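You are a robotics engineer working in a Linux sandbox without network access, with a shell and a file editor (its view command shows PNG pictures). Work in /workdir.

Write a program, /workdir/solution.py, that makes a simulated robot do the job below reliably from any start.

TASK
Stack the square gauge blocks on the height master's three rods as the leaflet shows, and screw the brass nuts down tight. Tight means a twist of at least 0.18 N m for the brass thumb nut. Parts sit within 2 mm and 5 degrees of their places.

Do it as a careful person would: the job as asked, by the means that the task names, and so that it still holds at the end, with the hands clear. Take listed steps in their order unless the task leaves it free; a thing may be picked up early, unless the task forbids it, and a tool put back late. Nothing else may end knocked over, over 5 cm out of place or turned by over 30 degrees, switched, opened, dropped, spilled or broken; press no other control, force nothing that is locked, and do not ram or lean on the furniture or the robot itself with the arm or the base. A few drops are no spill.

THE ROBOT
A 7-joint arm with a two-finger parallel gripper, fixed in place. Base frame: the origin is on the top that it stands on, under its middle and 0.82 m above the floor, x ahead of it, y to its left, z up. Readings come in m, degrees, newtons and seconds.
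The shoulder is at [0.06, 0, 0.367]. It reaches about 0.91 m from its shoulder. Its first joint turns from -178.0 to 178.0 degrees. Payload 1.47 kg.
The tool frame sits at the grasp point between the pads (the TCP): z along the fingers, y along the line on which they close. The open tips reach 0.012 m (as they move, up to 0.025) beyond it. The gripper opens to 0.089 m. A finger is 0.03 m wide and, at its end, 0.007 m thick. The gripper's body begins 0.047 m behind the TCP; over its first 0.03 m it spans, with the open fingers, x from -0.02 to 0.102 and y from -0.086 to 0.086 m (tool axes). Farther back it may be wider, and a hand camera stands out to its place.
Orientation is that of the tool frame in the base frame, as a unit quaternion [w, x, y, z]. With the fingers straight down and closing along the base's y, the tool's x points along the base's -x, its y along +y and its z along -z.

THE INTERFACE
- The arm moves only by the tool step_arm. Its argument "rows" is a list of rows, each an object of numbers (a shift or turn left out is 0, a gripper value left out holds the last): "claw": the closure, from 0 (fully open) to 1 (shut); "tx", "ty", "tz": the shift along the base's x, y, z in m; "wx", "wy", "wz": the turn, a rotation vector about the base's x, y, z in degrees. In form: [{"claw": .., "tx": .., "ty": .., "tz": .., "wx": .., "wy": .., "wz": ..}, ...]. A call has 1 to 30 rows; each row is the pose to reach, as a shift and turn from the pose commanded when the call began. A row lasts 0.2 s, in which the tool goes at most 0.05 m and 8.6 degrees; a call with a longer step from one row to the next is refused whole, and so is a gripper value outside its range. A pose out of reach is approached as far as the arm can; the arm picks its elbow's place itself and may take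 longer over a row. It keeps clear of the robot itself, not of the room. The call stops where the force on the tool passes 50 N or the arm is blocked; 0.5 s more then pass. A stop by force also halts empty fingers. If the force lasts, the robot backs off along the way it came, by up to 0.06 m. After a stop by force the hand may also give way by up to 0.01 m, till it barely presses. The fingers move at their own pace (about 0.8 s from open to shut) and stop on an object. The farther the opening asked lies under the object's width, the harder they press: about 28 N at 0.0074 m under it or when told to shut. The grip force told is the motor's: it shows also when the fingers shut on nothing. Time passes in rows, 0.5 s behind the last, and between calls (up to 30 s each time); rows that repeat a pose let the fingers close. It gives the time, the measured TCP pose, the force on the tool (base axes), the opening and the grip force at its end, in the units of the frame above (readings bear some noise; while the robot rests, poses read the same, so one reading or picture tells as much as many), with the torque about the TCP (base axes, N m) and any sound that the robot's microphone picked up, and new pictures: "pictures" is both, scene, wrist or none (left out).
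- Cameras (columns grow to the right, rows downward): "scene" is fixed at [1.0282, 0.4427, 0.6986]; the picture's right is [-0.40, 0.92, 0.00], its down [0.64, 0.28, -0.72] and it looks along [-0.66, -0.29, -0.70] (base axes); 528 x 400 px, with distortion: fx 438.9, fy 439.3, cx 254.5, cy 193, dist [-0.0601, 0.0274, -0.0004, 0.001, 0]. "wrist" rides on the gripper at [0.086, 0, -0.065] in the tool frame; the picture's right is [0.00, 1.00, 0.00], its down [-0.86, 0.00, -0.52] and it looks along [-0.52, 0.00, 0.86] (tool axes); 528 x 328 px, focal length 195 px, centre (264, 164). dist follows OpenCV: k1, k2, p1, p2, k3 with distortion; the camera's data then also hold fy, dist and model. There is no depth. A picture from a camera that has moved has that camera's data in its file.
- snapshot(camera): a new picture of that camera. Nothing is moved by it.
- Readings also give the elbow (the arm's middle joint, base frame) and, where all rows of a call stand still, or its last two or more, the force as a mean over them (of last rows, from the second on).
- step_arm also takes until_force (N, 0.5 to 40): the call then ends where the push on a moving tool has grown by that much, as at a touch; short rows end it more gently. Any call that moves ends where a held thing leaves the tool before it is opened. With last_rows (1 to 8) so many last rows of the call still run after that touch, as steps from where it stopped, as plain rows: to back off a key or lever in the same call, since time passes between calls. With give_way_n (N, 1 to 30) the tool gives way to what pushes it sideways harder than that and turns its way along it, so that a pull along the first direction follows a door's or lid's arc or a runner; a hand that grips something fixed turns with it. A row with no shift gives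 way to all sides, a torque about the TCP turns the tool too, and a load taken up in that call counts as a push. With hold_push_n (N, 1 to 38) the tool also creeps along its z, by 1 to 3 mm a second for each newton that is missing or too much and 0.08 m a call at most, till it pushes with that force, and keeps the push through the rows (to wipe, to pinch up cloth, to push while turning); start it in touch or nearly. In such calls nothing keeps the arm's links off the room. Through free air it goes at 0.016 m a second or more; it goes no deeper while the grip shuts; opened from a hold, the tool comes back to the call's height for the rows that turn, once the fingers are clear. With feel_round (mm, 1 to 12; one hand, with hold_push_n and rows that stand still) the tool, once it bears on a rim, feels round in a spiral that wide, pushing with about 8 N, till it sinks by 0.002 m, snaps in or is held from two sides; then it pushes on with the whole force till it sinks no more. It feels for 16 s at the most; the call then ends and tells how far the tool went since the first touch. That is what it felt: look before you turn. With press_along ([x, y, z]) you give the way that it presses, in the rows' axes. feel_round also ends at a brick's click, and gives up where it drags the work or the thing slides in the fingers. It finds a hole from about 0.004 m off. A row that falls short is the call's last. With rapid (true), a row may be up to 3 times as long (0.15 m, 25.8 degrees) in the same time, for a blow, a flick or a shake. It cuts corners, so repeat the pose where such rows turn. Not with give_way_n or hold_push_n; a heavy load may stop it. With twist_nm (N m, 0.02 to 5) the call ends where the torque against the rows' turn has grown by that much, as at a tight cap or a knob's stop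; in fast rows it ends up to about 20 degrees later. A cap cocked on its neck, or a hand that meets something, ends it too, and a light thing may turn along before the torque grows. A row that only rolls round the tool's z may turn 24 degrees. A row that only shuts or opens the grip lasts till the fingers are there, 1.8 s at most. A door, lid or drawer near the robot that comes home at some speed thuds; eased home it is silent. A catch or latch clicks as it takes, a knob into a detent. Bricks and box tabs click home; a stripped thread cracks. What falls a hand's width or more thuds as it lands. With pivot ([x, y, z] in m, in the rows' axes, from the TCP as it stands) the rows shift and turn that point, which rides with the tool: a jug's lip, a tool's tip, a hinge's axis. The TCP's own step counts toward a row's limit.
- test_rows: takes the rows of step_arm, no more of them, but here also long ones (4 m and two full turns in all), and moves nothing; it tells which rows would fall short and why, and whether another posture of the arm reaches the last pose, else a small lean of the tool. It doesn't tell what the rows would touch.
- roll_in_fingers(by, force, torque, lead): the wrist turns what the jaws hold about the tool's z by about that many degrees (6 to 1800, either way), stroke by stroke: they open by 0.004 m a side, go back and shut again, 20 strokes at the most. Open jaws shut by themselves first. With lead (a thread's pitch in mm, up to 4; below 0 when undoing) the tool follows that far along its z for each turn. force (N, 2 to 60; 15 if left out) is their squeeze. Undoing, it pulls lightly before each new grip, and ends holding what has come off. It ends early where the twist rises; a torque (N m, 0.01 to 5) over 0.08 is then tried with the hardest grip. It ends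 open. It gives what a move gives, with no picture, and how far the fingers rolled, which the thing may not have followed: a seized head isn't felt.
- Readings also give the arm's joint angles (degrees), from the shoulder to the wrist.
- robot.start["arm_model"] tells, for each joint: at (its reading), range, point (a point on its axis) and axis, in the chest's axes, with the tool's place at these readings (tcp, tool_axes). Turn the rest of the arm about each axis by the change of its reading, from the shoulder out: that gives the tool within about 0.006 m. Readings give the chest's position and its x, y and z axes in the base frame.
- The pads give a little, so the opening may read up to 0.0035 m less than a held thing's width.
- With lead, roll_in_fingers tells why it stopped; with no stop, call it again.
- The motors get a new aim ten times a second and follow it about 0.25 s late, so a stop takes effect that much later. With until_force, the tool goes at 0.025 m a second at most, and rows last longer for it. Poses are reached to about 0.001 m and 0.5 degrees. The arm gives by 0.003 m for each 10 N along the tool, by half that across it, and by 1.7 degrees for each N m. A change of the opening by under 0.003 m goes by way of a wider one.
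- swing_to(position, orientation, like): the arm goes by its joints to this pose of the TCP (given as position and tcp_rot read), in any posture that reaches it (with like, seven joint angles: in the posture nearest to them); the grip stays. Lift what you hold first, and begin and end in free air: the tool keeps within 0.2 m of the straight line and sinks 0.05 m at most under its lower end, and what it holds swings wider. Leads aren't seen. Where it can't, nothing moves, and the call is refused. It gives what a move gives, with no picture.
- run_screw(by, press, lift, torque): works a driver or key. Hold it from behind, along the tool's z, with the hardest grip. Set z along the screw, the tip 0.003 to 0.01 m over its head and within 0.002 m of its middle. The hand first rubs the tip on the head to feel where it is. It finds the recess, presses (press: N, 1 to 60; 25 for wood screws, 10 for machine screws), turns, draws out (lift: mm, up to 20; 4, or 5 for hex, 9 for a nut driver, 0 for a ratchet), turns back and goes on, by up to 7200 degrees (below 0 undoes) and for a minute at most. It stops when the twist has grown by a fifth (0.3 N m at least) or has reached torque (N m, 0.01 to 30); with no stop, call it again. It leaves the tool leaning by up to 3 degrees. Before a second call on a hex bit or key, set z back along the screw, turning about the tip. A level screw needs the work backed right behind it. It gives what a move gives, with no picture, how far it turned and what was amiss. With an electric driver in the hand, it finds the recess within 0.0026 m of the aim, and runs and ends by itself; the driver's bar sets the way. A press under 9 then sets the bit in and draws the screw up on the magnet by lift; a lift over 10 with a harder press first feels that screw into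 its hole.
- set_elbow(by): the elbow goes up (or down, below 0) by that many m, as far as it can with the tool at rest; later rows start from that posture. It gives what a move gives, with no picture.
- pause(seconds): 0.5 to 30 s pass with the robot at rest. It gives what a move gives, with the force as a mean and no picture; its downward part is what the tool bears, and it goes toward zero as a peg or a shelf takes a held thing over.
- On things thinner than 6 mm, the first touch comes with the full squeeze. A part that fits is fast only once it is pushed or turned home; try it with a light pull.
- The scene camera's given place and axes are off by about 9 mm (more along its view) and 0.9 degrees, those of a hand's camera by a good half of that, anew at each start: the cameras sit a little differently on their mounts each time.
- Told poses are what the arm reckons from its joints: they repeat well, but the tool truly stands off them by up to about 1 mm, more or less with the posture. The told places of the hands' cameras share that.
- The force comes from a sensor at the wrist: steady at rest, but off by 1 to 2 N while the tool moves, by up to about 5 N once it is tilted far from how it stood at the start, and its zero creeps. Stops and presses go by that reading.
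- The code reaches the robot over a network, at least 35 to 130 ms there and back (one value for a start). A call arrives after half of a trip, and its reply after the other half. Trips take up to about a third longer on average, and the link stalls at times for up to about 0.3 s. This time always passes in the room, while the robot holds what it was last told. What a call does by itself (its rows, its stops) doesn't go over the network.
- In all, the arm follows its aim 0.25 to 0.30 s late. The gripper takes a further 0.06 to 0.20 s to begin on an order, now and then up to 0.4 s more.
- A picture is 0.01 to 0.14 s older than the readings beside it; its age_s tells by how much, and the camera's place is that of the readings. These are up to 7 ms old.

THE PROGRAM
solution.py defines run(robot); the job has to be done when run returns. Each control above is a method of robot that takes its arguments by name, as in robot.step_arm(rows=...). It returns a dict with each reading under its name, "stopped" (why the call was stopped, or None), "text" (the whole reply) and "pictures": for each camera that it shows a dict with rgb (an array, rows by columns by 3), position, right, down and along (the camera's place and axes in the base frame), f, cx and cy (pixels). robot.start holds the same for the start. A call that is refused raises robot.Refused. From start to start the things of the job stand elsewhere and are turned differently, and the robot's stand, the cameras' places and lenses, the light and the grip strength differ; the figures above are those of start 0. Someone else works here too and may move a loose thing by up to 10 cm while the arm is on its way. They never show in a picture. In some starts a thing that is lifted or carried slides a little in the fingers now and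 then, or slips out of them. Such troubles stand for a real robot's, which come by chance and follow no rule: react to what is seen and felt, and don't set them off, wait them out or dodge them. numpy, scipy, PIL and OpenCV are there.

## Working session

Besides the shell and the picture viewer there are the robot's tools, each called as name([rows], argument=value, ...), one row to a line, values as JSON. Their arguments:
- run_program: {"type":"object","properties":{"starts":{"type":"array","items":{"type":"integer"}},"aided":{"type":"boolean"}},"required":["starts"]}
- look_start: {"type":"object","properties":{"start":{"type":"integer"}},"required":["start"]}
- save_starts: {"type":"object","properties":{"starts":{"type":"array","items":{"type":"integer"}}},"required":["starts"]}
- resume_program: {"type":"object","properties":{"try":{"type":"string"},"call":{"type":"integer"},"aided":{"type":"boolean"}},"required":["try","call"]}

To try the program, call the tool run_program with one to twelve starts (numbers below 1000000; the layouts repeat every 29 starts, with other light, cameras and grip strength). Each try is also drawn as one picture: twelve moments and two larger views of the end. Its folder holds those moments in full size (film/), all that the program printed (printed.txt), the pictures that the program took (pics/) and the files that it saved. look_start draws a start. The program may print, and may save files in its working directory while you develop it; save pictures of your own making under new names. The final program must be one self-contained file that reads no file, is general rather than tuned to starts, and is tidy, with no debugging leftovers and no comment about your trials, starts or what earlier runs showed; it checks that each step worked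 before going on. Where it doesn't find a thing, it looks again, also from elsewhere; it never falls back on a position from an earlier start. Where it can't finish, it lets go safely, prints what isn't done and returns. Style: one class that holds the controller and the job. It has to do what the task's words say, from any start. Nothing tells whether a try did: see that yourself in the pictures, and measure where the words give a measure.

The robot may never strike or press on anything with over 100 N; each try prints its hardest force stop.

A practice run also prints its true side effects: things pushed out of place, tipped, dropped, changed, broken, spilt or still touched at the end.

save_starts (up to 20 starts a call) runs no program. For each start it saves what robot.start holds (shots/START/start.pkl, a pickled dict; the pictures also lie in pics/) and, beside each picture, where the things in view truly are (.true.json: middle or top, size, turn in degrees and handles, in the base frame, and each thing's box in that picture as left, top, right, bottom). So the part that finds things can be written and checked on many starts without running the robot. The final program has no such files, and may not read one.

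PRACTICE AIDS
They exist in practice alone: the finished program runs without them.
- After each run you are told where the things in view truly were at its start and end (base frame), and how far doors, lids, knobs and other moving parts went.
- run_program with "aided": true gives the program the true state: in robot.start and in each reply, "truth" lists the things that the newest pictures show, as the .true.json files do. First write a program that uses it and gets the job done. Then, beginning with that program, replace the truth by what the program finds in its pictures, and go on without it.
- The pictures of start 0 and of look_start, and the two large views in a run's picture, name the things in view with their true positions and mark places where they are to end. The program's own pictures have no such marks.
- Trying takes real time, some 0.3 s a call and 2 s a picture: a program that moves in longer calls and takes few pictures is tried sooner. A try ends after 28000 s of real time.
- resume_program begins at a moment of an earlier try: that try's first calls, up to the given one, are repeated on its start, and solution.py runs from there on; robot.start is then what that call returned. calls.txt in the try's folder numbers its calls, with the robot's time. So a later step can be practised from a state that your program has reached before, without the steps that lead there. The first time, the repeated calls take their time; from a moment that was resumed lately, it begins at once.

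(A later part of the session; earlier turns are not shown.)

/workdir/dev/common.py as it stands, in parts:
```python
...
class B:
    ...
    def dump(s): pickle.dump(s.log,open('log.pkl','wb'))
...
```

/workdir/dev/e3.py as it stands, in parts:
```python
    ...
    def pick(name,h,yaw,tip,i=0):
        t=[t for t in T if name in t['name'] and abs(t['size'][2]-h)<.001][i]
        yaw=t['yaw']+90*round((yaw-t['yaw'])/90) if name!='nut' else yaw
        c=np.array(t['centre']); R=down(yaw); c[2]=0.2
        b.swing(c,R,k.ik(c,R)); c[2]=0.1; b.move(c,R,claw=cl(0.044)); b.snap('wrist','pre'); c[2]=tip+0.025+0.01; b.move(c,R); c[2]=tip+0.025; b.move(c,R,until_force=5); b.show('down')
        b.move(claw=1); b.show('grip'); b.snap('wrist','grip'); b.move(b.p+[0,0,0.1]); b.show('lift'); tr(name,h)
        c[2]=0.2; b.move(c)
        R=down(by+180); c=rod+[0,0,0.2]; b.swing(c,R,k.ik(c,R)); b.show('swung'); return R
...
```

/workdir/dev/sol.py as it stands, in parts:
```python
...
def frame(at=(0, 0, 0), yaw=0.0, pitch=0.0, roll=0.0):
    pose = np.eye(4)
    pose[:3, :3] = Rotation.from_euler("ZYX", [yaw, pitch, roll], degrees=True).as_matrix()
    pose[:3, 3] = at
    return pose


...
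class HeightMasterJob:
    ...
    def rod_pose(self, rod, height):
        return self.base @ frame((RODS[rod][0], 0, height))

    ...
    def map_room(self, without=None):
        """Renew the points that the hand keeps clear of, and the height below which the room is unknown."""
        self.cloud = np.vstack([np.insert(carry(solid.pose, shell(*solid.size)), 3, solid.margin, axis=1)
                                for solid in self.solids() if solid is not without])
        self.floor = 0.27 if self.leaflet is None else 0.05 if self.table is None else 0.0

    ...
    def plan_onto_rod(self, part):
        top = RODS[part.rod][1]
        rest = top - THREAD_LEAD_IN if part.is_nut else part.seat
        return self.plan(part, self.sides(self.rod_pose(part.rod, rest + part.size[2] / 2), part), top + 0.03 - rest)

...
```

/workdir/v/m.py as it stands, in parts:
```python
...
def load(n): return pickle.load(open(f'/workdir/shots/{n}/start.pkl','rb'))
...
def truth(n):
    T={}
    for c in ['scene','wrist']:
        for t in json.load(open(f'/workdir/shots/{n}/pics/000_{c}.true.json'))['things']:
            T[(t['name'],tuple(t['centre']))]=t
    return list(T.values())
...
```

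```bash
cd /workdir; cat -n dev/sol.py | sed -n 648,668p; cat -n dev/sol.py | sed -n 898,1000p; cat v/m.py; cat v/d.py; cat v/t6.py; ls runs | tail -20; ls dev v
```

```text
   648	        found = []
   649	        for yaw in range(360):
   650	            score = np.mean([cv2.warpAffine(layer, np.array([[1, 0, -x], [0, 1, -y]]), layer.shape)
   651	                             for layer, (x, y, _) in zip(layers, carry(frame(yaw=yaw), spots) / step)], axis=0)
   652	            found.append((score.max(), yaw, *grid.reshape(-1, 3)[score.argmax(), :2]))
   653	        score, yaw, x, y = max(found)
   654	        if score < 3.5:
   655	            raise RuntimeError("the leaflet is not to be seen")
   656	        self.leaflet = frame((x, y, 0), yaw)
   657	        self.map_room()
   658	
   659	    def dark_dots(self, view, middle, reach):
   660	        """Hole-sized dark dots on the level plane about `middle`: their pixels and how marked they are."""
   661	        grid = level_grid(middle, reach + 0.012, 0.001)
   662	        plan = read(view.grey, self.pixels(view, grid)) + 10
   663	        soft = np.exp(cv2.GaussianBlur(np.log(plan), (7, 7), 1.3))
   664	        ring = np.min([np.roll(soft, by, (0, 1)) for by in
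   665	                       ((8, 0), (-8, 0), (0, 8), (0, -8), (6, 6), (6, -6), (-6, 6), (-6, -6))], axis=0)
   666	        depth = np.nan_to_num(np.log(ring / soft))
   667	        peaks = np.argwhere(((depth > 0.06) & (depth == maximum_filter(depth, 11)))[8:-8, 8:-8]) + 8
   668	        dots = np.zeros((len(peaks), 3))
   898	
   899	    def swing_is_clear(self, start, end):
   900	        count = int(np.clip(np.abs(end - start).max() / 3, 12, 60))
   901	        room = [self.clearance(self.chain(joints)[0], self.gap, self.held) for joints in np.linspace(start, end, count)]
   902	        return min(room) >= min(0.022, room[0] - 0.002, room[-1] - 0.002) and min(room) > 0.004
   903	
   904	    def bearing(self, point):
   905	        return heading_of(point[:2] - self.arm.points[0, :2])
   906	
   907	    def chain(self, joints):
   908	        """The tool's pose at these joint angles, and each joint's place and axis."""
   909	        turns = Rotation.from_rotvec(self.arm.axes * (joints - self.arm.at)[:, None], degrees=True).as_matrix()
   910	        pose, link, points, axes = np.eye(4), np.eye(4), [], []
   911	        for turn, point, axis in zip(turns, self.arm.points, self.arm.axes):
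   912	            points.append(carry(pose, point))
   913	            axes.append(pose[:3, :3] @ axis)
   914	            link[:3, :3], link[:3, 3] = turn, point - turn @ point
   915	            pose = pose @ link
   916	        return pose @ self.arm.tool, np.array(points), np.array(axes)
   917	
   918	    def posture(self, pose, seed=None):
   919	        """Joint angles for a tool pose, near `seed` or else with the elbow up; None if there are none."""
   920	        if seed is None:
   921	            bearing = self.bearing(pose[:3, 3])
   922	            seed = [bearing, 20, 0, 110, 0, 50, wrap(bearing - heading_of(pose[:3, 1]) - 90)]
   923	        low, high = self.arm.limits + [[6], [-6]]
   924	        joints = np.clip(seed, low, high)
   925	        for _ in range(25):
   926	            tool, points, axes = self.chain(joints)
   927	            error = np.r_[(pose - tool)[:3, 3], 0.3 * np.radians(turn_between(tool, pose))]
   928	            if norm(error) < 3e-4:
   929	                return joints
   930	            jacobian = np.c_[np.cross(axes, tool[:3, 3] - points), 0.3 * axes].T
   931	            ease = np.array([1, 1, 0.1, 1, 0.4, 1, 1])
   932	            for _ in range(2):
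   933	                step = ease * (jacobian.T @ np.linalg.solve(jacobian * ease @ jacobian.T + 1e-4 * np.eye(6), error))
   934	                ease = ease * ~((joints <= low) & (step < 0) | (joints >= high) & (step > 0))
   935	            step = np.degrees(step)
   936	            joints = np.clip(joints + step * min(1, 20 / np.abs(step).max()), low, high)
   937	        return None
   938	
   939	
   940	def run(robot):
   941	    with warnings.catch_warnings():
   942	        warnings.simplefilter("ignore", RuntimeWarning)
   943	        HeightMasterJob(robot).run()
import pickle, numpy as np, cv2, sys
def load(n): return pickle.load(open(f'/workdir/shots/{n}/start.pkl','rb'))
def mont(ims, cols):
    h=max(i.shape[0] for i in ims); w=max(i.shape[1] for i in ims)
    rows=(len(ims)+cols-1)//cols
    M=np.zeros((rows*h,cols*w,3),np.uint8)
    for k,i in enumerate(ims):
        M[(k//cols)*h:(k//cols)*h+i.shape[0],(k%cols)*w:(k%cols)*w+i.shape[1]]=i
    return M
def save(n,rgb): cv2.imwrite(n,rgb[:,:,::-1])
import json
def truth(n):
    T={}
    for c in ['scene','wrist']:
        for t in json.load(open(f'/workdir/shots/{n}/pics/000_{c}.true.json'))['things']:
            T[(t['name'],tuple(t['centre']))]=t
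    return list(T.values())
def proj(c,P):
    P=np.atleast_2d(np.array(P,float))-np.array(c['position'])
    x=P@np.array(c['right']);y=P@np.array(c['down']);z=P@np.array(c['along'])
    x=x/z;y=y/z
    if c.get('dist') is not None:
        k1,k2,p1,p2,k3=c['dist']; r2=x*x+y*y; g=1+k1*r2+k2*r2*r2+k3*r2**3
        x,y=x*g+2*p1*x*y+p2*(r2+2*x*x),y*g+p1*(r2+2*y*y)+2*p2*x*y
    return np.c_[c['f']*x+c['cx'],c.get('fy',c['f'])*y+c['cy']]
import sys,glob; sys.path.insert(0,'/workdir/dev')
from m import mont,save
import pickle,numpy as np
np.set_printoptions(precision=3,suppress=True,linewidth=220)
def data(run='013'):
    for f in sorted(glob.glob(f'/workdir/runs/{run}_start*/log.pkl'),key=lambda f:int(f.split('start')[1].split('/')[0])):
        yield int(f.split('start')[1].split('/')[0]),pickle.load(open(f,'rb'))
from d import *
from sol import *
import time; warnings.simplefilter('ignore')
def replay(D,X=None):
    class R:
        start=D['start']; Refused=KeyError
        def snapshot(s,camera): return dict(pictures=dict(wrist=s.pic))
    r=R(); j=HeightMasterJob(r); V=[]
    for l in D['log']:
        r.pic=l['pic']; j.tool=l['tool']; j.gap=l['gap']; V.append(j.snap())
        if X is not None: V[-1].told=V[-1].told@X
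    j.look=lambda *a:[]; j.inspect=lambda *a:None
    return j,V
if __name__=='__main__':
  H=pickle.load(open('hol13.pkl','rb')); rng=np.random.default_rng(1); A=[]; out={}
  for n,D in data():
   for trial in range(int(sys.argv[1])):
    X=np.eye(4)
    if trial: X=H[n][1]@inv(frame(rng.normal(size=3)*(.006,.006,.009),*rng.normal(size=3)*.75))
    t0=time.time(); j,V=replay(D,X); b=[t for t in D['truth'] if t['name']=='master base'][0]
    sc,j.base=j.match_base(V[:3],j.polar(j.bearing(D['log'][1]['tool'][:3,3]),.43),.3,range(0,180,4))
    j.align_on_base(V[:6]); j.find_leaflet(V[:6])
    lf=[t for t in D['truth'] if 'leaflet' in t['name']][0]; E=lambda:(inv(frame((*lf['centre'][:2],0),lf['yaw'])@frame((0,-.098,0)))@j.leaflet)[:2,3]*1000
    s=f'{n} {sc:.2f} leaf {E().round()}'
    for g in (.02,.01,.005,.003): j.adjust(j.find_holes(V[:12],g)[:10],calibrate=True)
    j.fit_base(V[:12]); j.find_leaflet(V[:12]); j.take_stock(V,True); st=j.fit_base(V)
    s+=f" {E().round()} base {st:.1f} {((j.base[:2,3]-b['centre'][:2])*1000).round(1)} {wrap(heading_of(j.base[:3,0])-b['yaw']):.1f}"
    es=[]
    for p in j.parts:
        if p.pose is None: s+=' MISSING '+j.name(p); continue
        t=min([t for t in D['truth'] if p.kind in t['name'] and abs(t['size'][2]-p.size[2])<.001],key=lambda t:norm(p.pose[:2,3]-t['centre'][:2]))
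        es.append([*(p.pose[:2,3]-t['centre'][:2])*1000,(p.hole.at[2]-p.size[2])*1000,0 if p.is_nut else wrap(heading_of(p.pose[:3,0])-t['yaw'],90),p.misfit])
        if not trial: A.append((p.kind,*p.hole.looks,es[-1][2]))
    es=np.array(es)
    if not trial: out[n]=j.base,j.lens,j.leaflet
    if not trial or np.abs(es[:,:2]).max()>2.5 or 'MISS' in s or norm(j.base[:2,3]-b['centre'][:2])>.002: print(s,'blocks',es[:9,:2].mean(0).round(1),'nuts',es[9:,:2].mean(0).round(1),'max',np.abs(es).max(0).round(1),round(time.time()-t0))
  for k in LOOKS: print(k,np.percentile([a[1:] for a in A if a[0]==k],[0,50,100],axis=0).T.round(2).tolist())
  pickle.dump(out,open('sol13.pkl','wb'))
006_start4
006_start5
007_start3
008_start3
009_start3
010_start3
011_start3
012_start3
013_start0
013_start1
013_start11
013_start13
013_start14
013_start2
013_start20
013_start27
013_start3
013_start4
013_start5
013_start7
dev:
common.py
core0.py
e1.py
e2.py
e3.py
e4.py
e5.py
e6.py
parts
see0.py
see1.py
sol.py
t1.py

v:
a.png
b.png
c.png
cal.pkl
cal.py
cal13.pkl
d.py
hol13.pkl
leaf.py
m.py
plot.py
rods.py
sol13.pkl
stats.py
t1.py
t2.py
t3.py
t4.py
t5.py
t6.py
```

View /workdir/start0/pics/000_scene.png

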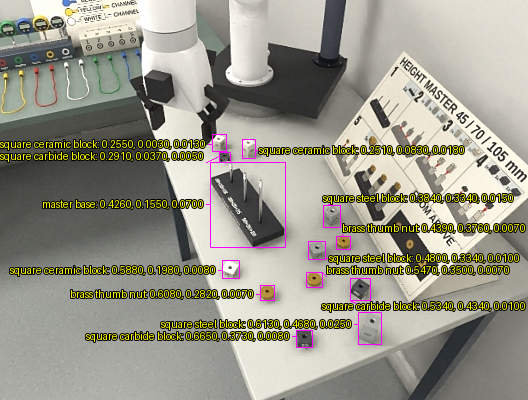

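```bash
cd /workdir; python - <<'E'
import sys; sys.path.insert(0,'v')
from m import *
for t in truth(0): print(t)
E
cat dev/core0.py | head -120; ls runs/013_start0 runs/012_start3
```

```text
{'name': 'master base', 'centre': [0.426, 0.155, 0.07], 'size': [0.21, 0.072, 0.14], 'yaw': 51.0, 'tilt': 0, 'foot_top_z': [0.0, 0.14], 'box': [239, 0, 395, 110]}
{'name': 'square steel block', 'centre': [0.48, 0.334, 0.01], 'size': [0.024, 0.024, 0.02], 'yaw': -139.0, 'tilt': 0, 'foot_top_z': [0.0, 0.02], 'box': [408, 72, 438, 96]}
{'name': 'square ceramic block', 'centre': [0.588, 0.198, 0.008], 'size': [0.024, 0.024, 0.015], 'yaw': 179.0, 'tilt': 0, 'foot_top_z': [0.0, 0.015], 'box': [316, 137, 333, 153]}
{'name': 'square carbide block', 'centre': [0.291, 0.037, 0.005], 'size': [0.024, 0.024, 0.01], 'yaw': -56.0, 'tilt': 0, 'foot_top_z': [0.0, 0.01]}
{'name': 'square steel block', 'centre': [0.384, 0.334, 0.015], 'size': [0.024, 0.024, 0.03], 'yaw': 57.0, 'tilt': 0, 'foot_top_z': [0.0, 0.03], 'box': [435, 0, 481, 22]}
{'name': 'square ceramic block', 'centre': [0.255, 0.003, 0.013], 'size': [0.024, 0.024, 0.025], 'yaw': -7.0, 'tilt': 0, 'foot_top_z': [0.0, 0.025]}
{'name': 'square carbide block', 'centre': [0.665, 0.373, 0.008], 'size': [0.024, 0.024, 0.015], 'yaw': -65.0, 'tilt': 0, 'foot_top_z': [0.0, 0.015], 'box': [394, 171, 411, 188]}
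{'name': 'square steel block', 'centre': [0.613, 0.468, 0.025], 'size': [0.024, 0.024, 0.05], 'yaw': 178.0, 'tilt': 0, 'foot_top_z': [0.0, 0.05], 'box': [450, 150, 494, 175]}
{'name': 'square ceramic block', 'centre': [0.251, 0.083, 0.018], 'size': [0.024, 0.024, 0.035], 'yaw': -23.0, 'tilt': 0, 'foot_top_z': [0.0, 0.035]}
{'name': 'square carbide block', 'centre': [0.534, 0.434, 0.01], 'size': [0.024, 0.024, 0.02], 'yaw': -108.0, 'tilt': 0, 'foot_top_z': [0.0, 0.02], 'box': [452, 107, 484, 128]}
{'name': 'brass thumb nut', 'centre': [0.439, 0.376, 0.007], 'size': [0.026, 0.026, 0.014], 'yaw': 29.0, 'tilt': 0, 'foot_top_z': [0.0, 0.014], 'box': [451, 43, 476, 64]}
{'name': 'brass thumb nut', 'centre': [0.547, 0.35, 0.007], 'size': [0.026, 0.026, 0.014], 'yaw': -17.0, 'tilt': 0, 'foot_top_z': [0.0, 0.014], 'box': [406, 116, 425, 133]}
{'name': 'brass thumb nut', 'centre': [0.608, 0.282, 0.007], 'size': [0.026, 0.026, 0.014], 'yaw': 102.0, 'tilt': 0, 'foot_top_z': [0.0, 0.014], 'box': [359, 148, 375, 162]}
import pickle, time
from itertools import product
from types import SimpleNamespace as Record

import cv2
import numpy as np
from numpy.linalg import inv, norm
from scipy.spatial.transform import Rotation

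BASE_SIZE = np.array([0.21, 0.072, 0.023])
RODS = [(-0.068, 0.080), (0.0, 0.105), (0.068, 0.140)]
OPEN = 0.0888
BODY = [((-0.026, 0.026), (-0.054, 0.054), (-0.09, -0.047)),
        ((-0.040, 0.040), (-0.054, 0.054), (-0.16, -0.09)),
        ((-0.048, 0.048), (-0.048, 0.048), (-0.26, -0.16)),
        ((-0.059, -0.026), (-0.02, 0.02), (-0.125, -0.08)),
        ((0.036, 0.09), (-0.007, 0.007), (-0.128, -0.086)),
        ((0.070, 0.113), (-0.016, 0.016), (-0.10, -0.058))]
FINGER = [(0.0155, 0.007, -0.045, 0.0), (0.0155, 0.014, -0.05, -0.008), (0.015, 0.025, -0.072, -0.036),
          (0.012, 0.037, -0.08, -0.049), (0.007, 0.05, -0.095, -0.062)]
CORNERS = np.array(list(product((-1, 1), repeat=3)))


def frame(at=(0, 0, 0), yaw=0.0, pitch=0.0):
    pose = np.eye(4)
    pose[:3, :3] = Rotation.from_euler("ZY", [yaw, pitch], degrees=True).as_matrix()
    pose[:3, 3] = at
    return pose


def hand(at, heading, tilt):
    return frame(at, heading) @ np.diag([1, -1, -1, 1]) @ frame(pitch=tilt)


def shifted(pose, by):
    pose = pose.copy()
    pose[:3, 3] += by
    return pose


def carry(pose, points):
    return points @ pose[:3, :3].T + pose[:3, 3]


def heading_of(vector):
    return np.degrees(np.arctan2(vector[1], vector[0]))


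def wrap(angle, period=360):
    return (angle + period / 2) % period - period / 2


def turn_between(start, end):
    return Rotation.from_matrix(end[:3, :3] @ start[:3, :3].T).as_rotvec(degrees=True)


def shell(size, spacing):
    axes = [np.linspace(-1, 1, int(np.ceil(s / spacing)) + 1) for s in size]
    grid = np.array(list(product(*axes)))
    return grid[np.abs(grid).max(1) == 1] * size / 2


def fingertip(gap):
    return np.interp(gap, [0.024, 0.04, 0.06, OPEN], [0.025, 0.0243, 0.021, 0.012])


def hand_boxes(gap):
    boxes, tip = list(BODY), fingertip(gap)
    for (half, out, back, front), side in product(FINGER, (-1, 1)):
        boxes.append(((-half, half), sorted(side * (gap / 2 + np.array([0, out]))), (tip + back, tip + front)))
    boxes = np.array(boxes)
    return boxes.mean(2), np.ptp(boxes, axis=2) / 2


class Job:
    def __init__(self, robot):
        self.robot = robot
        model = robot.start["arm_model"]
        self.chest = np.array(robot.start["chest position"])
        self.model = Record(at=np.array(model["at"]), limits=np.array(model["range"]).T,
                            points=model["point"] + self.chest,
                            axes=np.array(model["axis"]) / norm(model["axis"], axis=1)[:, None],
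                            tool=frame(model["tcp"] + self.chest))
        self.model.tool[:3, :3] = Rotation.from_matrix(np.transpose(model["tool_axes"])).as_matrix()
        self.note(robot.start)
        self.aim, self.gap = self.tool, OPEN
        self.mount = inv(self.tool) @ self.told_camera(robot.start["pictures"]["wrist"])
        self.floor = 0.27
        self.cloud = np.zeros((0, 4))

    def note(self, reply):
        self.reply = reply
        self.tool = frame(reply["position"])
        self.tool[:3, :3] = Rotation.from_quat(np.roll(reply["tcp_rot"], -1)).as_matrix()
        self.joints = np.array(reply["joint angles"])

    @staticmethod
    def told_camera(picture):
        pose = frame(picture["position"])
        pose[:3, :3] = np.transpose([picture["right"], picture["down"], picture["along"]])
        return pose

    def chain(self, joints):
        model = self.model
        turns = Rotation.from_rotvec(model.axes * (joints - model.at)[:, None], degrees=True).as_matrix()
        pose, link, points, axes = np.eye(4), np.eye(4), [], []
        for turn, point, axis in zip(turns, model.points, model.axes):
            points.append(carry(pose, point))
            axes.append(pose[:3, :3] @ axis)
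            link[:3, :3], link[:3, 3] = turn, point - turn @ point
            pose = pose @ link
        return pose @ model.tool, np.array(points), np.array(axes)

    def bearing(self, point):
        return heading_of(point[:2] - self.model.points[0, :2])

    def posture(self, pose, seed=None):
        if seed is None:
            bearing = self.bearing(pose[:3, 3])
            seed = [bearing, 20, 0, 110, 0, 50, wrap(bearing - heading_of(pose[:3, 1]) - 90)]
runs/012_start3:
calls.txt
film
film.png
pics
printed.txt
solution.py

runs/013_start0:
calls.txt
film
film.png
log.pkl
pics
printed.txt
solution.py
```

```bash
cd /workdir/v; cat > t7.py <<'E'
import sys; sys.path.insert(0,'/workdir/dev')
from m import *
from sol import *
import time; warnings.simplefilter('ignore')
np.set_printoptions(precision=3,suppress=True,linewidth=220)
def setup(n):
    class R: start=load(n); Refused=KeyError
    j=HeightMasterJob(R()); T=truth(n)
    b=[t for t in T if t['name']=='master base'][0]; j.base=frame((*b['centre'][:2],0),b['yaw'])
    lf=[t for t in T if 'leaflet' in t['name']]
    j.leaflet=frame((*lf[0]['centre'][:2],0),lf[0]['yaw'])@frame((0,-.098,0)) if lf else frame((3,3,0))
    used=[]
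    for p in j.parts:
        c=[t for t in T if p.kind in t['name'] and abs(t['size'][2]-p.size[2])<.001 and t not in used]
        if c: used.append(c[0]); p.pose=frame((*c[0]['centre'][:2],p.size[2]/2),c[0]['yaw'])
    j.table=1; j.map_room()
    return j,bool(lf)
def tilt(p): return np.degrees(np.arccos(-p[2,2]))
if __name__=='__main__':
  for n in map(int,sys.argv[1:]):
    j,lf=setup(n); s=f'{n:2d} {"L" if lf else "-"} '; t0=time.process_time(); worst=0
    for p in j.parts:
        if p.pose is not None:
            t1=time.process_time(); pl=j.plan_onto_rod(p); worst=max(worst,time.process_time()-t1)
            s+= f'{tilt(pl.pick.pose):2.0f}/{pl.cost:3.1f} ' if pl else 'NONE!! '
        else: s+='  ?    '
        p.pose=j.rod_pose(p.rod,p.seat+p.size[2]/2); j.map_room()
    print(s,f'{time.process_time()-t0:.0f}s {worst:.0f}s',flush=True)
E
export OMP_NUM_THREADS=1; (python t7.py 0 1 2 3 4 5 6 7 8 9 10 11 12 13 > /tmp/a.txt &) ; python t7.py 14 15 16 17 18 19 20 22 23 25 26 27 28 > /tmp/b.txt; sleep 20; cat /tmp/a.txt /tmp/b.txt
```

```text
 0 -  0/0.6  0/0.6 24/0.9  0/0.6 12/1.5 24/1.0  0/1.7 12/1.0  0/0.5  0/0.7  0/0.7 nan/0.7  11s 4s
 1 - nan/0.6  0/0.4 24/0.9  0/0.6  0/0.5  0/0.5  0/0.8  0/0.6  0/0.5  0/0.7 nan/0.7 24/1.3  4s 2s
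 2 L  0/0.8  0/0.6 24/1.0  0/0.6  0/0.5  0/0.5  0/0.8  0/0.7  0/0.5 12/1.3 nan/0.7 12/2.0  9s 3s
 3 L  0/0.5  0/0.8 24/0.9  0/0.6  0/0.4  0/0.5  0/1.1  0/0.6 12/0.7 12/1.9 24/1.4  0/0.7  11s 4s
 4 L  0/0.5  0/0.8 24/0.9  0/0.6  0/0.4  0/0.5  0/0.8  0/0.6  0/0.5 12/1.8  0/0.7  0/0.7  10s 5s
 5 - 45/3.3 nan/0.6 24/0.9  0/0.6  0/0.6 12/0.6  0/0.9  0/0.6  0/0.5 24/2.2  0/0.7  0/0.7  15s 5s
 6 - nan/0.5  0/0.7 24/1.1  0/0.6 12/1.0  0/0.5  0/0.9  0/0.6  0/0.5  0/0.8 12/0.9  0/0.7  11s 6s
 7 L  0/0.8  0/0.6 24/1.0  0/0.6  0/0.8  0/0.5 12/2.1  0/0.6  0/0.5 nan/0.7  0/1.1  0/0.7  11s 5s
 8 L  0/0.5  0/0.6 24/0.9  0/0.6  0/0.4 12/0.6  0/0.8 12/0.9 12/0.7  0/0.7  0/0.7 12/1.5  7s 3s
 9 L  0/0.5  0/0.5 24/1.0  0/0.8 24/1.3  0/0.5 12/1.7  0/0.7  0/0.5 24/2.2  0/0.7  0/0.7  12s 4s
10 L  0/0.5  0/0.6 24/1.0  0/0.6  0/0.4  0/0.5  0/0.8  0/0.6  0/0.5  0/0.7  0/0.7  0/0.7  5s 3s
11 L  0/0.6 12/0.8 24/0.9  0/0.6  0/0.5  0/0.9 12/2.4  0/0.6  0/0.6  0/0.9  0/0.7  0/0.7  9s 3s
12 L  0/0.5  0/0.6 24/1.0  0/0.6 12/1.1  0/0.5  0/0.9  0/0.6  0/0.5 12/1.1 12/0.9  0/0.7  12s 6s
13 L  0/0.7  0/0.4 24/1.1  0/0.6  0/0.5  0/0.6  0/0.9  0/0.6  0/0.7 nan/0.7  0/0.7 12/0.9  11s 8s
14 - 35/2.7 12/0.8 24/0.9  0/0.6  0/0.4 12/0.9  0/0.8  0/0.6  0/0.5  0/0.7 nan/0.7 nan/0.7  11s 4s
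15 L 24/2.1  0/0.7 24/1.0  0/0.7  0/0.4  0/0.5 12/2.3  0/0.6  0/0.5  0/0.8  0/0.7 12/1.1  11s 3s
16 L  0/0.5  0/0.7 24/1.0  0/0.6  0/0.8  0/0.5  0/1.1  0/0.6  0/0.5  0/0.7  0/0.7  0/0.8  5s 3s
17 L  0/0.7  0/0.7 24/1.0  0/0.9 24/2.2 35/1.7  0/2.0  0/0.6  0/0.5  0/1.0  0/0.7  0/0.8  23s 7s
18 L  0/0.5 12/0.8 24/1.0  0/0.6  0/0.7  0/0.5  0/0.9  0/0.6  0/0.5 nan/0.7 35/2.7  0/0.7  11s 4s
19 L  0/0.5  0/0.6 24/1.0  0/0.9  0/0.5  0/0.5  0/0.9  0/0.6  0/0.5 12/1.3  0/0.7  0/0.7  9s 5s
20 L  0/0.5  0/0.4 24/1.0  0/0.6  0/0.5 12/1.2  0/1.0  0/0.6  0/0.6  0/0.7  0/0.7  0/0.7  12s 7s
22 L  0/0.6  0/0.8 24/1.0  0/0.7  0/0.4 12/0.6  0/0.8 12/0.9  0/0.5  0/0.7  0/0.7  0/0.7  9s 6s
23 -  0/0.5  0/0.6 24/0.9 12/0.9 12/0.9  0/0.5  0/0.8 12/0.9  0/0.5 12/0.9  0/0.7  0/0.7  7s 3s
25 - 35/2.5  0/0.6 24/0.9  0/0.7 12/1.4  0/0.6  0/1.0  0/0.7  0/0.5 12/1.5 nan/0.8  0/0.7  16s 4s
26 - 24/2.3  0/0.5 24/1.1  0/0.6  0/0.5  0/0.5  0/1.0 nan/0.7  0/0.5 12/1.3  0/0.7  0/0.7  12s 5s
27 L  0/0.5 12/1.1 24/1.0 35/2.3 35/2.6  0/0.5  0/0.8  0/0.7  0/0.5  0/0.7  0/0.7 12/0.9  11s 3s
28 -  0/0.5  0/0.7 24/1.0 nan/0.6  0/0.4  0/0.5  0/0.8 12/1.3  0/0.5  0/0.7  0/0.7 12/1.2  9s 4s
```

```bash
cd /workdir; cat > dev/trace.py <<'E'


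# ---------------- dev tracing
import sys as _sys, pickle as _pickle, traceback as _tb, time as _time
class _Proxy:
    def __init__(s, robot):
        s.r = robot; s.start = robot.start; s.Refused = robot.Refused; s.log = []; s.job = None; s.t = 0
    def __getattr__(s, name):
        def call(**kw):
            f = _sys._getframe(1); stack = []; part = None
            while f:
                if 'self' in f.f_locals and isinstance(f.f_locals['self'], HeightMasterJob):
                    stack.append(f.f_code.co_name)
                    if f.f_code.co_name == 'run' and 'part' in f.f_locals:
                        part = [p is f.f_locals['part'] for p in s.job.parts].index(True)
                f = f.f_back
            e = dict(call=name, kw=kw, stack=stack[::-1], part=part)
            j = s.job
            if j is not None:
                e['held'] = None if not j.held else j.held.pose.copy()
                e['tool0'] = j.tool.copy()
                if name == 'snapshot':
                    e['lens'] = j.lens.copy(); e['base'] = j.base; e['leaflet'] = j.leaflet; e['gap'] = j.gap
                    e['parts'] = [None if p.pose is None else p.pose.copy() for p in j.parts]
            s.log.append(e)
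            try:
                r = getattr(s.r, name)(**kw)
            except s.Refused as x:
                e['refused'] = str(x); raise
            e['reply'] = dict(r); s.t = r.get('time', s.t)
            return r
        return call
    def say(s, *a):
        s.log.append(dict(call='say', text=' '.join(map(str, a)), t=s.t))

def _traced(name, proxy):
    f = getattr(HeightMasterJob, name)
    def g(self, *a, **k):
        try:
            r = f(self, *a, **k)
        except Exception as x:
            proxy.say(name, 'raised', repr(x)); raise
        proxy.say(name, '->', r if isinstance(r, (bool, float, int, np.bool_, np.ndarray, type(None))) else '..')
        return r
    setattr(HeightMasterJob, name, g)

def run(robot):
    warnings.simplefilter("ignore", RuntimeWarning); np.set_printoptions(precision=4, suppress=True, linewidth=200)
    p = _Proxy(robot)
    for n in TRACED:
        if hasattr(HeightMasterJob, n): _traced(n, p)
    j = p.job = HeightMasterJob(p)
    try:
        PREPARE(j)
        j.run()
    except Exception:
        print(_tb.format_exc()[-900:])
    print('t', p.t, 'calls', sum(e['call'] != 'say' for e in p.log), 'cpu', round(_time.process_time()))
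    _pickle.dump(dict(log=p.log, start=robot.start, base=j.base, lens=j.lens), open('log.pkl', 'wb'))

TRACED = 'survey search pick_up put_on_rod put_down lower_over_rod feel_for_hole screw_down twist look_again held_hole allow_for_slide approach recover check_base'.split()
def PREPARE(j): pass
E
cat > mk.sh <<'E'
#!/bin/bash
cd /workdir; cat dev/sol.py dev/trace.py "$@" > solution.py; python -m py_compile solution.py && echo ok
E
chmod +x mk.sh; ./mk.sh
```

```text
ok
```

run_program(starts=[0,3], aided=true)

```text
start 0: the program ran to its end; ended at 925 s after 670 calls; force stops 0; side effects: none; picture: runs/014_start0/film.png
truly, at the start (base frame, m): master base middle [0.426, 0.155, 0.07], turned 51.0 degrees; square steel block middle [0.48, 0.334, 0.01], turned -139.0 degrees; square ceramic block middle [0.588, 0.198, 0.008], turned 179.0 degrees; square carbide block middle [0.291, 0.037, 0.005], turned -56.0 degrees; square steel block middle [0.384, 0.334, 0.015], turned 57.0 degrees; square ceramic block middle [0.255, 0.003, 0.013], turned -7.0 degrees; square carbide block middle [0.665, 0.373, 0.008], turned -65.0 degrees; square steel block middle [0.613, 0.468, 0.025], turned 178.0 degrees; square ceramic block middle [0.251, 0.083, 0.018], turned -23.0 degrees; square carbide block middle [0.534, 0.434, 0.01], turned -108.0 degrees; brass thumb nut middle [0.439, 0.376, 0.007], turned 29.0 degrees; brass thumb nut middle [0.547, 0.35, 0.007], turned -17.0 degrees; brass thumb nut middle [0.608, 0.282, 0.007], turned 102.0 degrees
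truly, at the end (base frame, m): master base middle [0.426, 0.155, 0.07], turned 51.0 degrees; square steel block middle [0.384, 0.103, 0.033], turned -129.0 degrees; square ceramic block middle [0.383, 0.102, 0.05], turned 141.0 degrees; square carbide block middle [0.383, 0.102, 0.063], turned -39.0 degrees; square steel block middle [0.426, 0.156, 0.038], turned -39.0 degrees; square ceramic block middle [0.427, 0.155, 0.065], turned -129.0 degrees; square carbide block middle [0.427, 0.156, 0.085], turned -39.0 degrees; square steel block middle [0.469, 0.208, 0.048], turned -129.0 degrees; square ceramic block middle [0.469, 0.208, 0.09], turned -39.0 degrees; square carbide block middle [0.469, 0.208, 0.118], turned -129.0 degrees; brass thumb nut middle [0.469, 0.208, 0.135], turned -34.0 degrees; brass thumb nut middle [0.426, 0.155, 0.1], turned -19.0 degrees; brass thumb nut middle [0.384, 0.102, 0.075], turned 130.0 degrees; leaflet middle [0.299, 0.467, 0.133], turned 39.0 degrees
t 924.5 calls 670 cpu 25

start 3: the program ran to its end; ended at 484 s after 323 calls; force stops 0; side effects: none; picture: runs/014_start3/film.png
truly, at the start (base frame, m): master base middle [0.439, 0.261, 0.07], turned 52.0 degrees; square steel block middle [0.335, 0.156, 0.01], turned 155.0 degrees; square ceramic block middle [0.503, 0.449, 0.008], turned 3.0 degrees; square carbide block middle [0.271, 0.177, 0.005], turned -13.0 degrees; square steel block middle [0.341, 0.39, 0.015], turned -101.0 degrees; square ceramic block middle [0.372, 0.083, 0.013], turned -37.0 degrees; square carbide block middle [0.616, 0.408, 0.008], turned 52.0 degrees; square steel block middle [0.568, 0.372, 0.025], turned -68.0 degrees; square ceramic block middle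 [0.376, 0.434, 0.018], turned 28.0 degrees; square carbide block middle [0.587, 0.49, 0.01], turned 34.0 degrees; brass thumb nut middle [0.225, 0.042, 0.007], turned -163.0 degrees; brass thumb nut middle [0.656, 0.481, 0.007], turned -22.0 degrees; brass thumb nut middle [0.582, 0.269, 0.007], turned -62.0 degrees; leaflet middle [0.178, 0.431, 0.133], turned 45.0 degrees
truly, at the end (base frame, m): master base middle [0.563, 0.217, 0.068], turned 100.0 degrees; square steel block middle [0.574, 0.151, 0.029], turned -169.0 degrees; square ceramic block middle [0.575, 0.15, 0.046], turned 10.0 degrees; square carbide block middle [0.575, 0.15, 0.059], turned 10.0 degrees; square steel block middle [0.562, 0.217, 0.036], turned -81.0 degrees; square ceramic block middle [0.563, 0.217, 0.064], turned 8.0 degrees; square carbide block middle [0.563, 0.217, 0.084], turned 98.0 degrees; square steel block middle [0.55, 0.284, 0.048], turned 13.0 degrees; square ceramic block middle [0.552, 0.283, 0.091], turned 161.0 degrees; square carbide block middle [0.552, 0.283, 0.118], turned -158.0 degrees; brass thumb nut middle [0.225, 0.042, 0.007], turned -163.0 degrees; brass thumb nut middle [0.656, 0.481, 0.007], turned -22.0 degrees; brass thumb nut middle [0.575, 0.15, 0.077], turned -54.0 degrees; leaflet middle [0.178, 0.431, 0.133], turned 45.0 degrees
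Stopped: the brass nut for rod 1 is not to be found
Not done: brass nut for rod 1, brass nut for rod 2, brass nut for rod 3
t 484.0 calls 323 cpu 24
```

View /workdir/runs/014_start3/film.png

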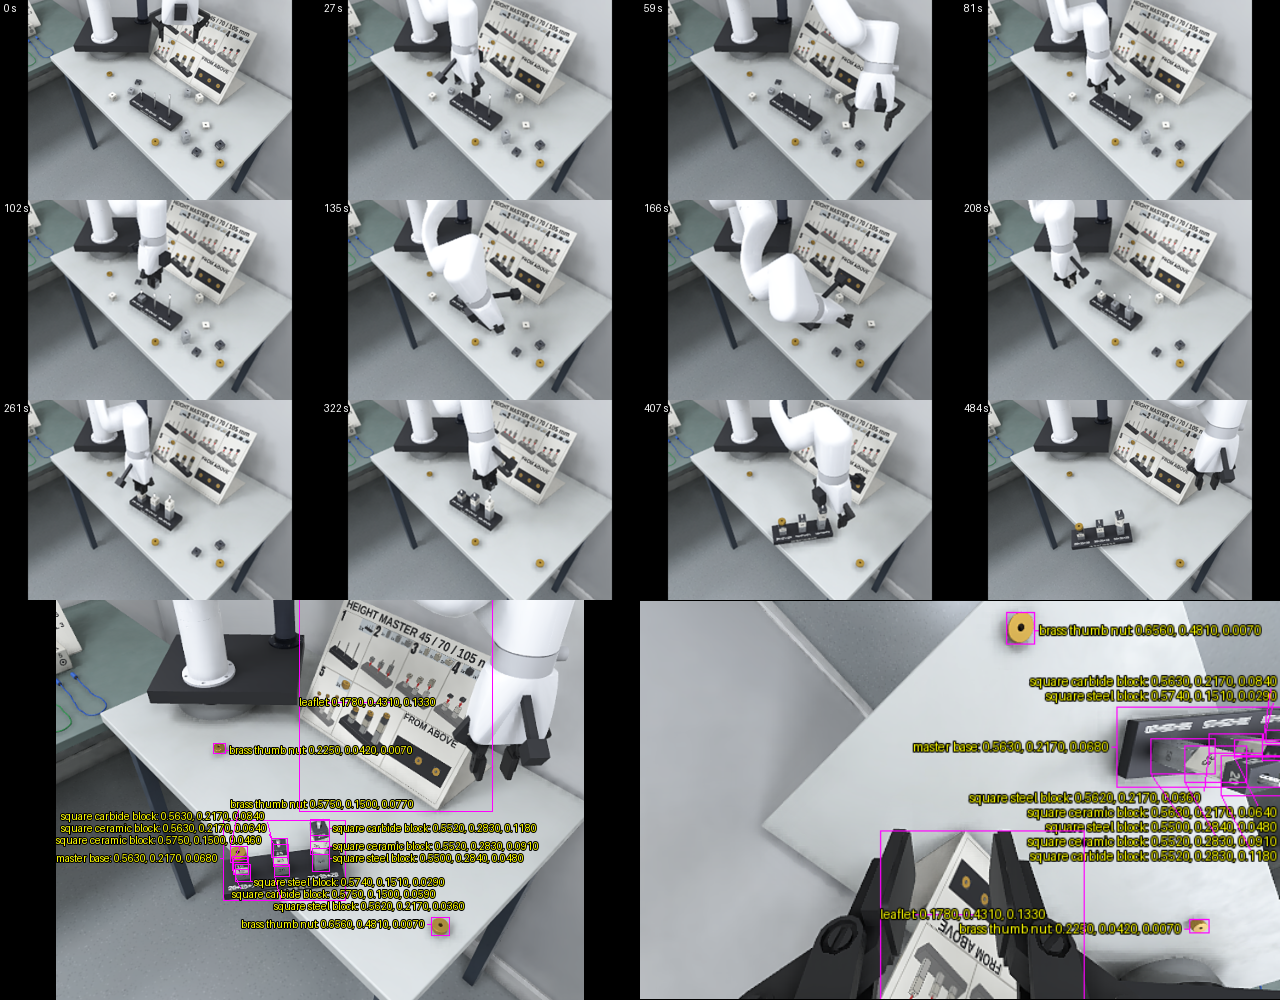

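```bash
cd /workdir; cat > v/L.py <<'E'
import sys,pickle,numpy as np; sys.path.insert(0,'/workdir/dev'); sys.path.insert(0,'/workdir/v')
np.set_printoptions(precision=4,suppress=True,linewidth=220)
def log(name): return pickle.load(open(f'/workdir/runs/{name}/log.pkl','rb'))
def show(D,a=0,b=10**9,part=None):
    k=0
    for e in D['log']:
        if e['call']=='say':
            if a<=k<=b and (part is None or last==part): print('      #',e['text'])
            continue
        k+=1; last=e['part']
        if not a<=k<=b or (part is not None and e['part']!=part): continue
        r=e.get('reply',{}); kw=e['kw']
        s=f"{k} p{e['part']} {'/'.join(x[:9] for x in e['stack'][2:] if x not in('step','nudge','<lambda>'))} "
        if 'rows' in kw:
            w=kw['rows'][-1]; s+=f"[{len(kw['rows'])}] "+','.join(f"{x}={v*(1000 if x[0]=='t' else 1):.1f}" for x,v in w.items() if abs(v*(1000 if x[0]=='t' else 1))>.25 and x!='claw')+' '+','.join(f'{x}={v}' for x,v in kw.items() if x!='rows')
        else: s+=e['call']
        if 'position' in r and e['call']!='snapshot': s+=f" | t{r['time']:.0f} {(np.array(r['position'])*1000).round(1).tolist()} F{np.round(r['wrist_force'],1).tolist()} Mz{r['moment'][2]:.2f} g{r['finger_gap']*1000:.1f} {(r['stopped'] or '')[:60]}"
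        if 'refused' in e: s+=' REFUSED '+e['refused'][:80]
        print(s)
if __name__=='__main__':
    show(log(sys.argv[1]),*map(int,sys.argv[2:]))
E
python v/L.py 014_start3 255 300
```

```text
255 p9 g/search/inspect/look/travel swing_to | t377 [459.6, 277.0, 243.7] F[0.1, 0.3, 0.0] Mz-0.01 g88.3 
256 p9 g/search/inspect/look/travel/glide [3] tx=0.5,tz=-80.2  | t378 [460.9, 276.4, 163.6] F[0.3, 0.2, 0.7] Mz-0.01 g88.3 
257 p9 g/search/inspect/look/snap snapshot
258 p9 g/search/inspect/look/travel swing_to | t380 [405.5, 239.1, 130.2] F[0.2, 0.1, -0.2] Mz-0.01 g88.3 
259 p9 g/search/inspect/look/snap snapshot
260 p9 g/search/inspect/look/travel/glide [2] tz=40.0  | t382 [406.0, 239.1, 169.5] F[0.0, 0.1, 0.4] Mz-0.02 g88.3 
261 p9 g/search/inspect/look/travel swing_to | t386 [366.8, 276.0, 111.1] F[0.2, 0.4, 0.0] Mz-0.05 g88.3 
262 p9 g/search/inspect/look/snap snapshot
263 p9 g/search/inspect/look/travel swing_to | t387 [399.9, 269.4, 130.9] F[0.0, -0.1, 0.5] Mz0.00 g88.3 
264 p9 g/search/inspect/look/snap snapshot
265 p9 g/search/inspect/look/travel/glide [2] tz=40.0  | t388 [399.7, 269.2, 169.8] F[0.0, 0.4, -0.2] Mz-0.05 g88.3 
266 p9 g/search/inspect/look/travel swing_to | t390 [437.5, 249.3, 136.5] F[0.0, 0.5, -0.3] Mz-0.01 g88.3 
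267 p9 g/search/inspect/look/snap snapshot
268 p9 g/search/inspect/look/travel/glide [2] tz=40.0  | t392 [436.7, 250.0, 176.8] F[0.5, 0.3, -0.6] Mz-0.02 g88.3 
269 p9 g/search/inspect/look/travel swing_to | t394 [278.2, 214.4, 151.3] F[0.2, 0.6, -1.3] Mz-0.03 g88.3 
270 p9 g/search/inspect/look/travel/glide [1] tx=0.8,tz=-40.0  | t394 [280.4, 214.9, 111.0] F[0.8, 0.6, -0.5] Mz-0.09 g88.3 
271 p9 g/search/inspect/look/snap snapshot
272 p9 g/search/inspect/look/travel swing_to | t402 [307.1, 81.1, 151.0] F[-0.1, -0.2, 0.0] Mz-0.03 g88.3 
273 p9 g/search/inspect/look/travel/glide [1] ty=0.4,tz=-39.7  | t403 [307.2, 82.2, 111.6] F[0.1, 0.1, 0.2] Mz0.01 g88.3 
274 p9 g/search/inspect/look/snap snapshot
275 p9 g/search/inspect/look/travel swing_to | t404 [288.0, 109.1, 130.4] F[0.1, 0.1, 0.1] Mz-0.01 g88.3 
276 p9 g/search/inspect/look/snap snapshot
277 p9 g/search/inspect/look/travel swing_to | t407 [587.7, 379.8, 175.9] F[0.8, 0.2, -0.4] Mz-0.01 g88.3 
278 p9 g/search/inspect/look/travel/glide [1] tx=-0.3,tz=-39.3  | t408 [586.8, 379.2, 137.0] F[0.6, 0.2, -0.1] Mz-0.01 g88.3 
279 p9 g/search/inspect/look/snap snapshot
280 p9 g/search/inspect/look/travel swing_to | t410 [636.1, 309.6, 112.3] F[-0.1, 0.2, 0.2] Mz0.00 g88.3 
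281 p9 g/search/inspect/look/snap snapshot
282 p9 g/search/inspect/look/travel swing_to | t418 [584.6, 361.8, 135.8] F[0.3, 0.2, 0.4] Mz-0.02 g88.3 
283 p9 g/search/inspect/look/snap snapshot
284 p9 g/search/inspect/look/travel swing_to | t420 [342.0, 397.6, 176.4] F[0.7, 0.2, 0.0] Mz-0.02 g88.3 
285 p9 g/search/inspect/look/travel/glide [1] tz=-39.8  | t421 [342.8, 397.4, 137.4] F[0.0, 0.2, -0.1] Mz-0.01 g88.3 
286 p9 g/search/inspect/look/snap snapshot
287 p9 g/search/inspect/look/travel swing_to | t423 [359.5, 400.6, 136.2] F[0.4, 0.1, -0.1] Mz-0.02 g88.3 
288 p9 g/search/inspect/look/snap snapshot
289 p9 g/search/inspect/look/travel swing_to | t426 [356.0, 418.0, 136.2] F[0.2, 0.2, 0.1] Mz-0.02 g88.3 
290 p9 g/search/inspect/look/snap snapshot
291 p9 g/search/take_stoc/inspect/look/travel swing_to | t428 [541.5, 366.3, 187.9] F[0.0, 0.1, 0.0] Mz-0.02 g88.3 
292 p9 g/search/take_stoc/inspect/look/travel/glide [1] tx=0.8,ty=-0.4,tz=-39.8  | t430 [543.8, 365.1, 148.9] F[0.3, 0.0, -0.1] Mz-0.01 g88.3 
293 p9 g/search/take_stoc/inspect/look/snap snapshot
294 p9 g/search/inspect/look/travel swing_to | t432 [551.3, 146.3, 135.7] F[0.2, 0.4, -0.2] Mz-0.01 g88.3 
295 p9 g/search/inspect/look/snap snapshot
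296 p9 g/search/inspect/look/travel swing_to | t436 [468.7, 122.2, 111.9] F[0.0, 0.1, 0.1] Mz-0.03 g88.3 
297 p9 g/search/inspect/look/snap snapshot
298 p9 g/search/inspect/look/travel swing_to | t439 [535.6, 154.9, 136.7] F[0.0, 0.2, 0.0] Mz-0.02 g88.3 
299 p9 g/search/inspect/look/snap snapshot
300 p9 g/search/take_stoc/inspect/look/travel swing_to | t441 [551.1, 298.2, 140.3] F[0.4, 0.0, -0.3] Mz-0.02 g88.3 
```

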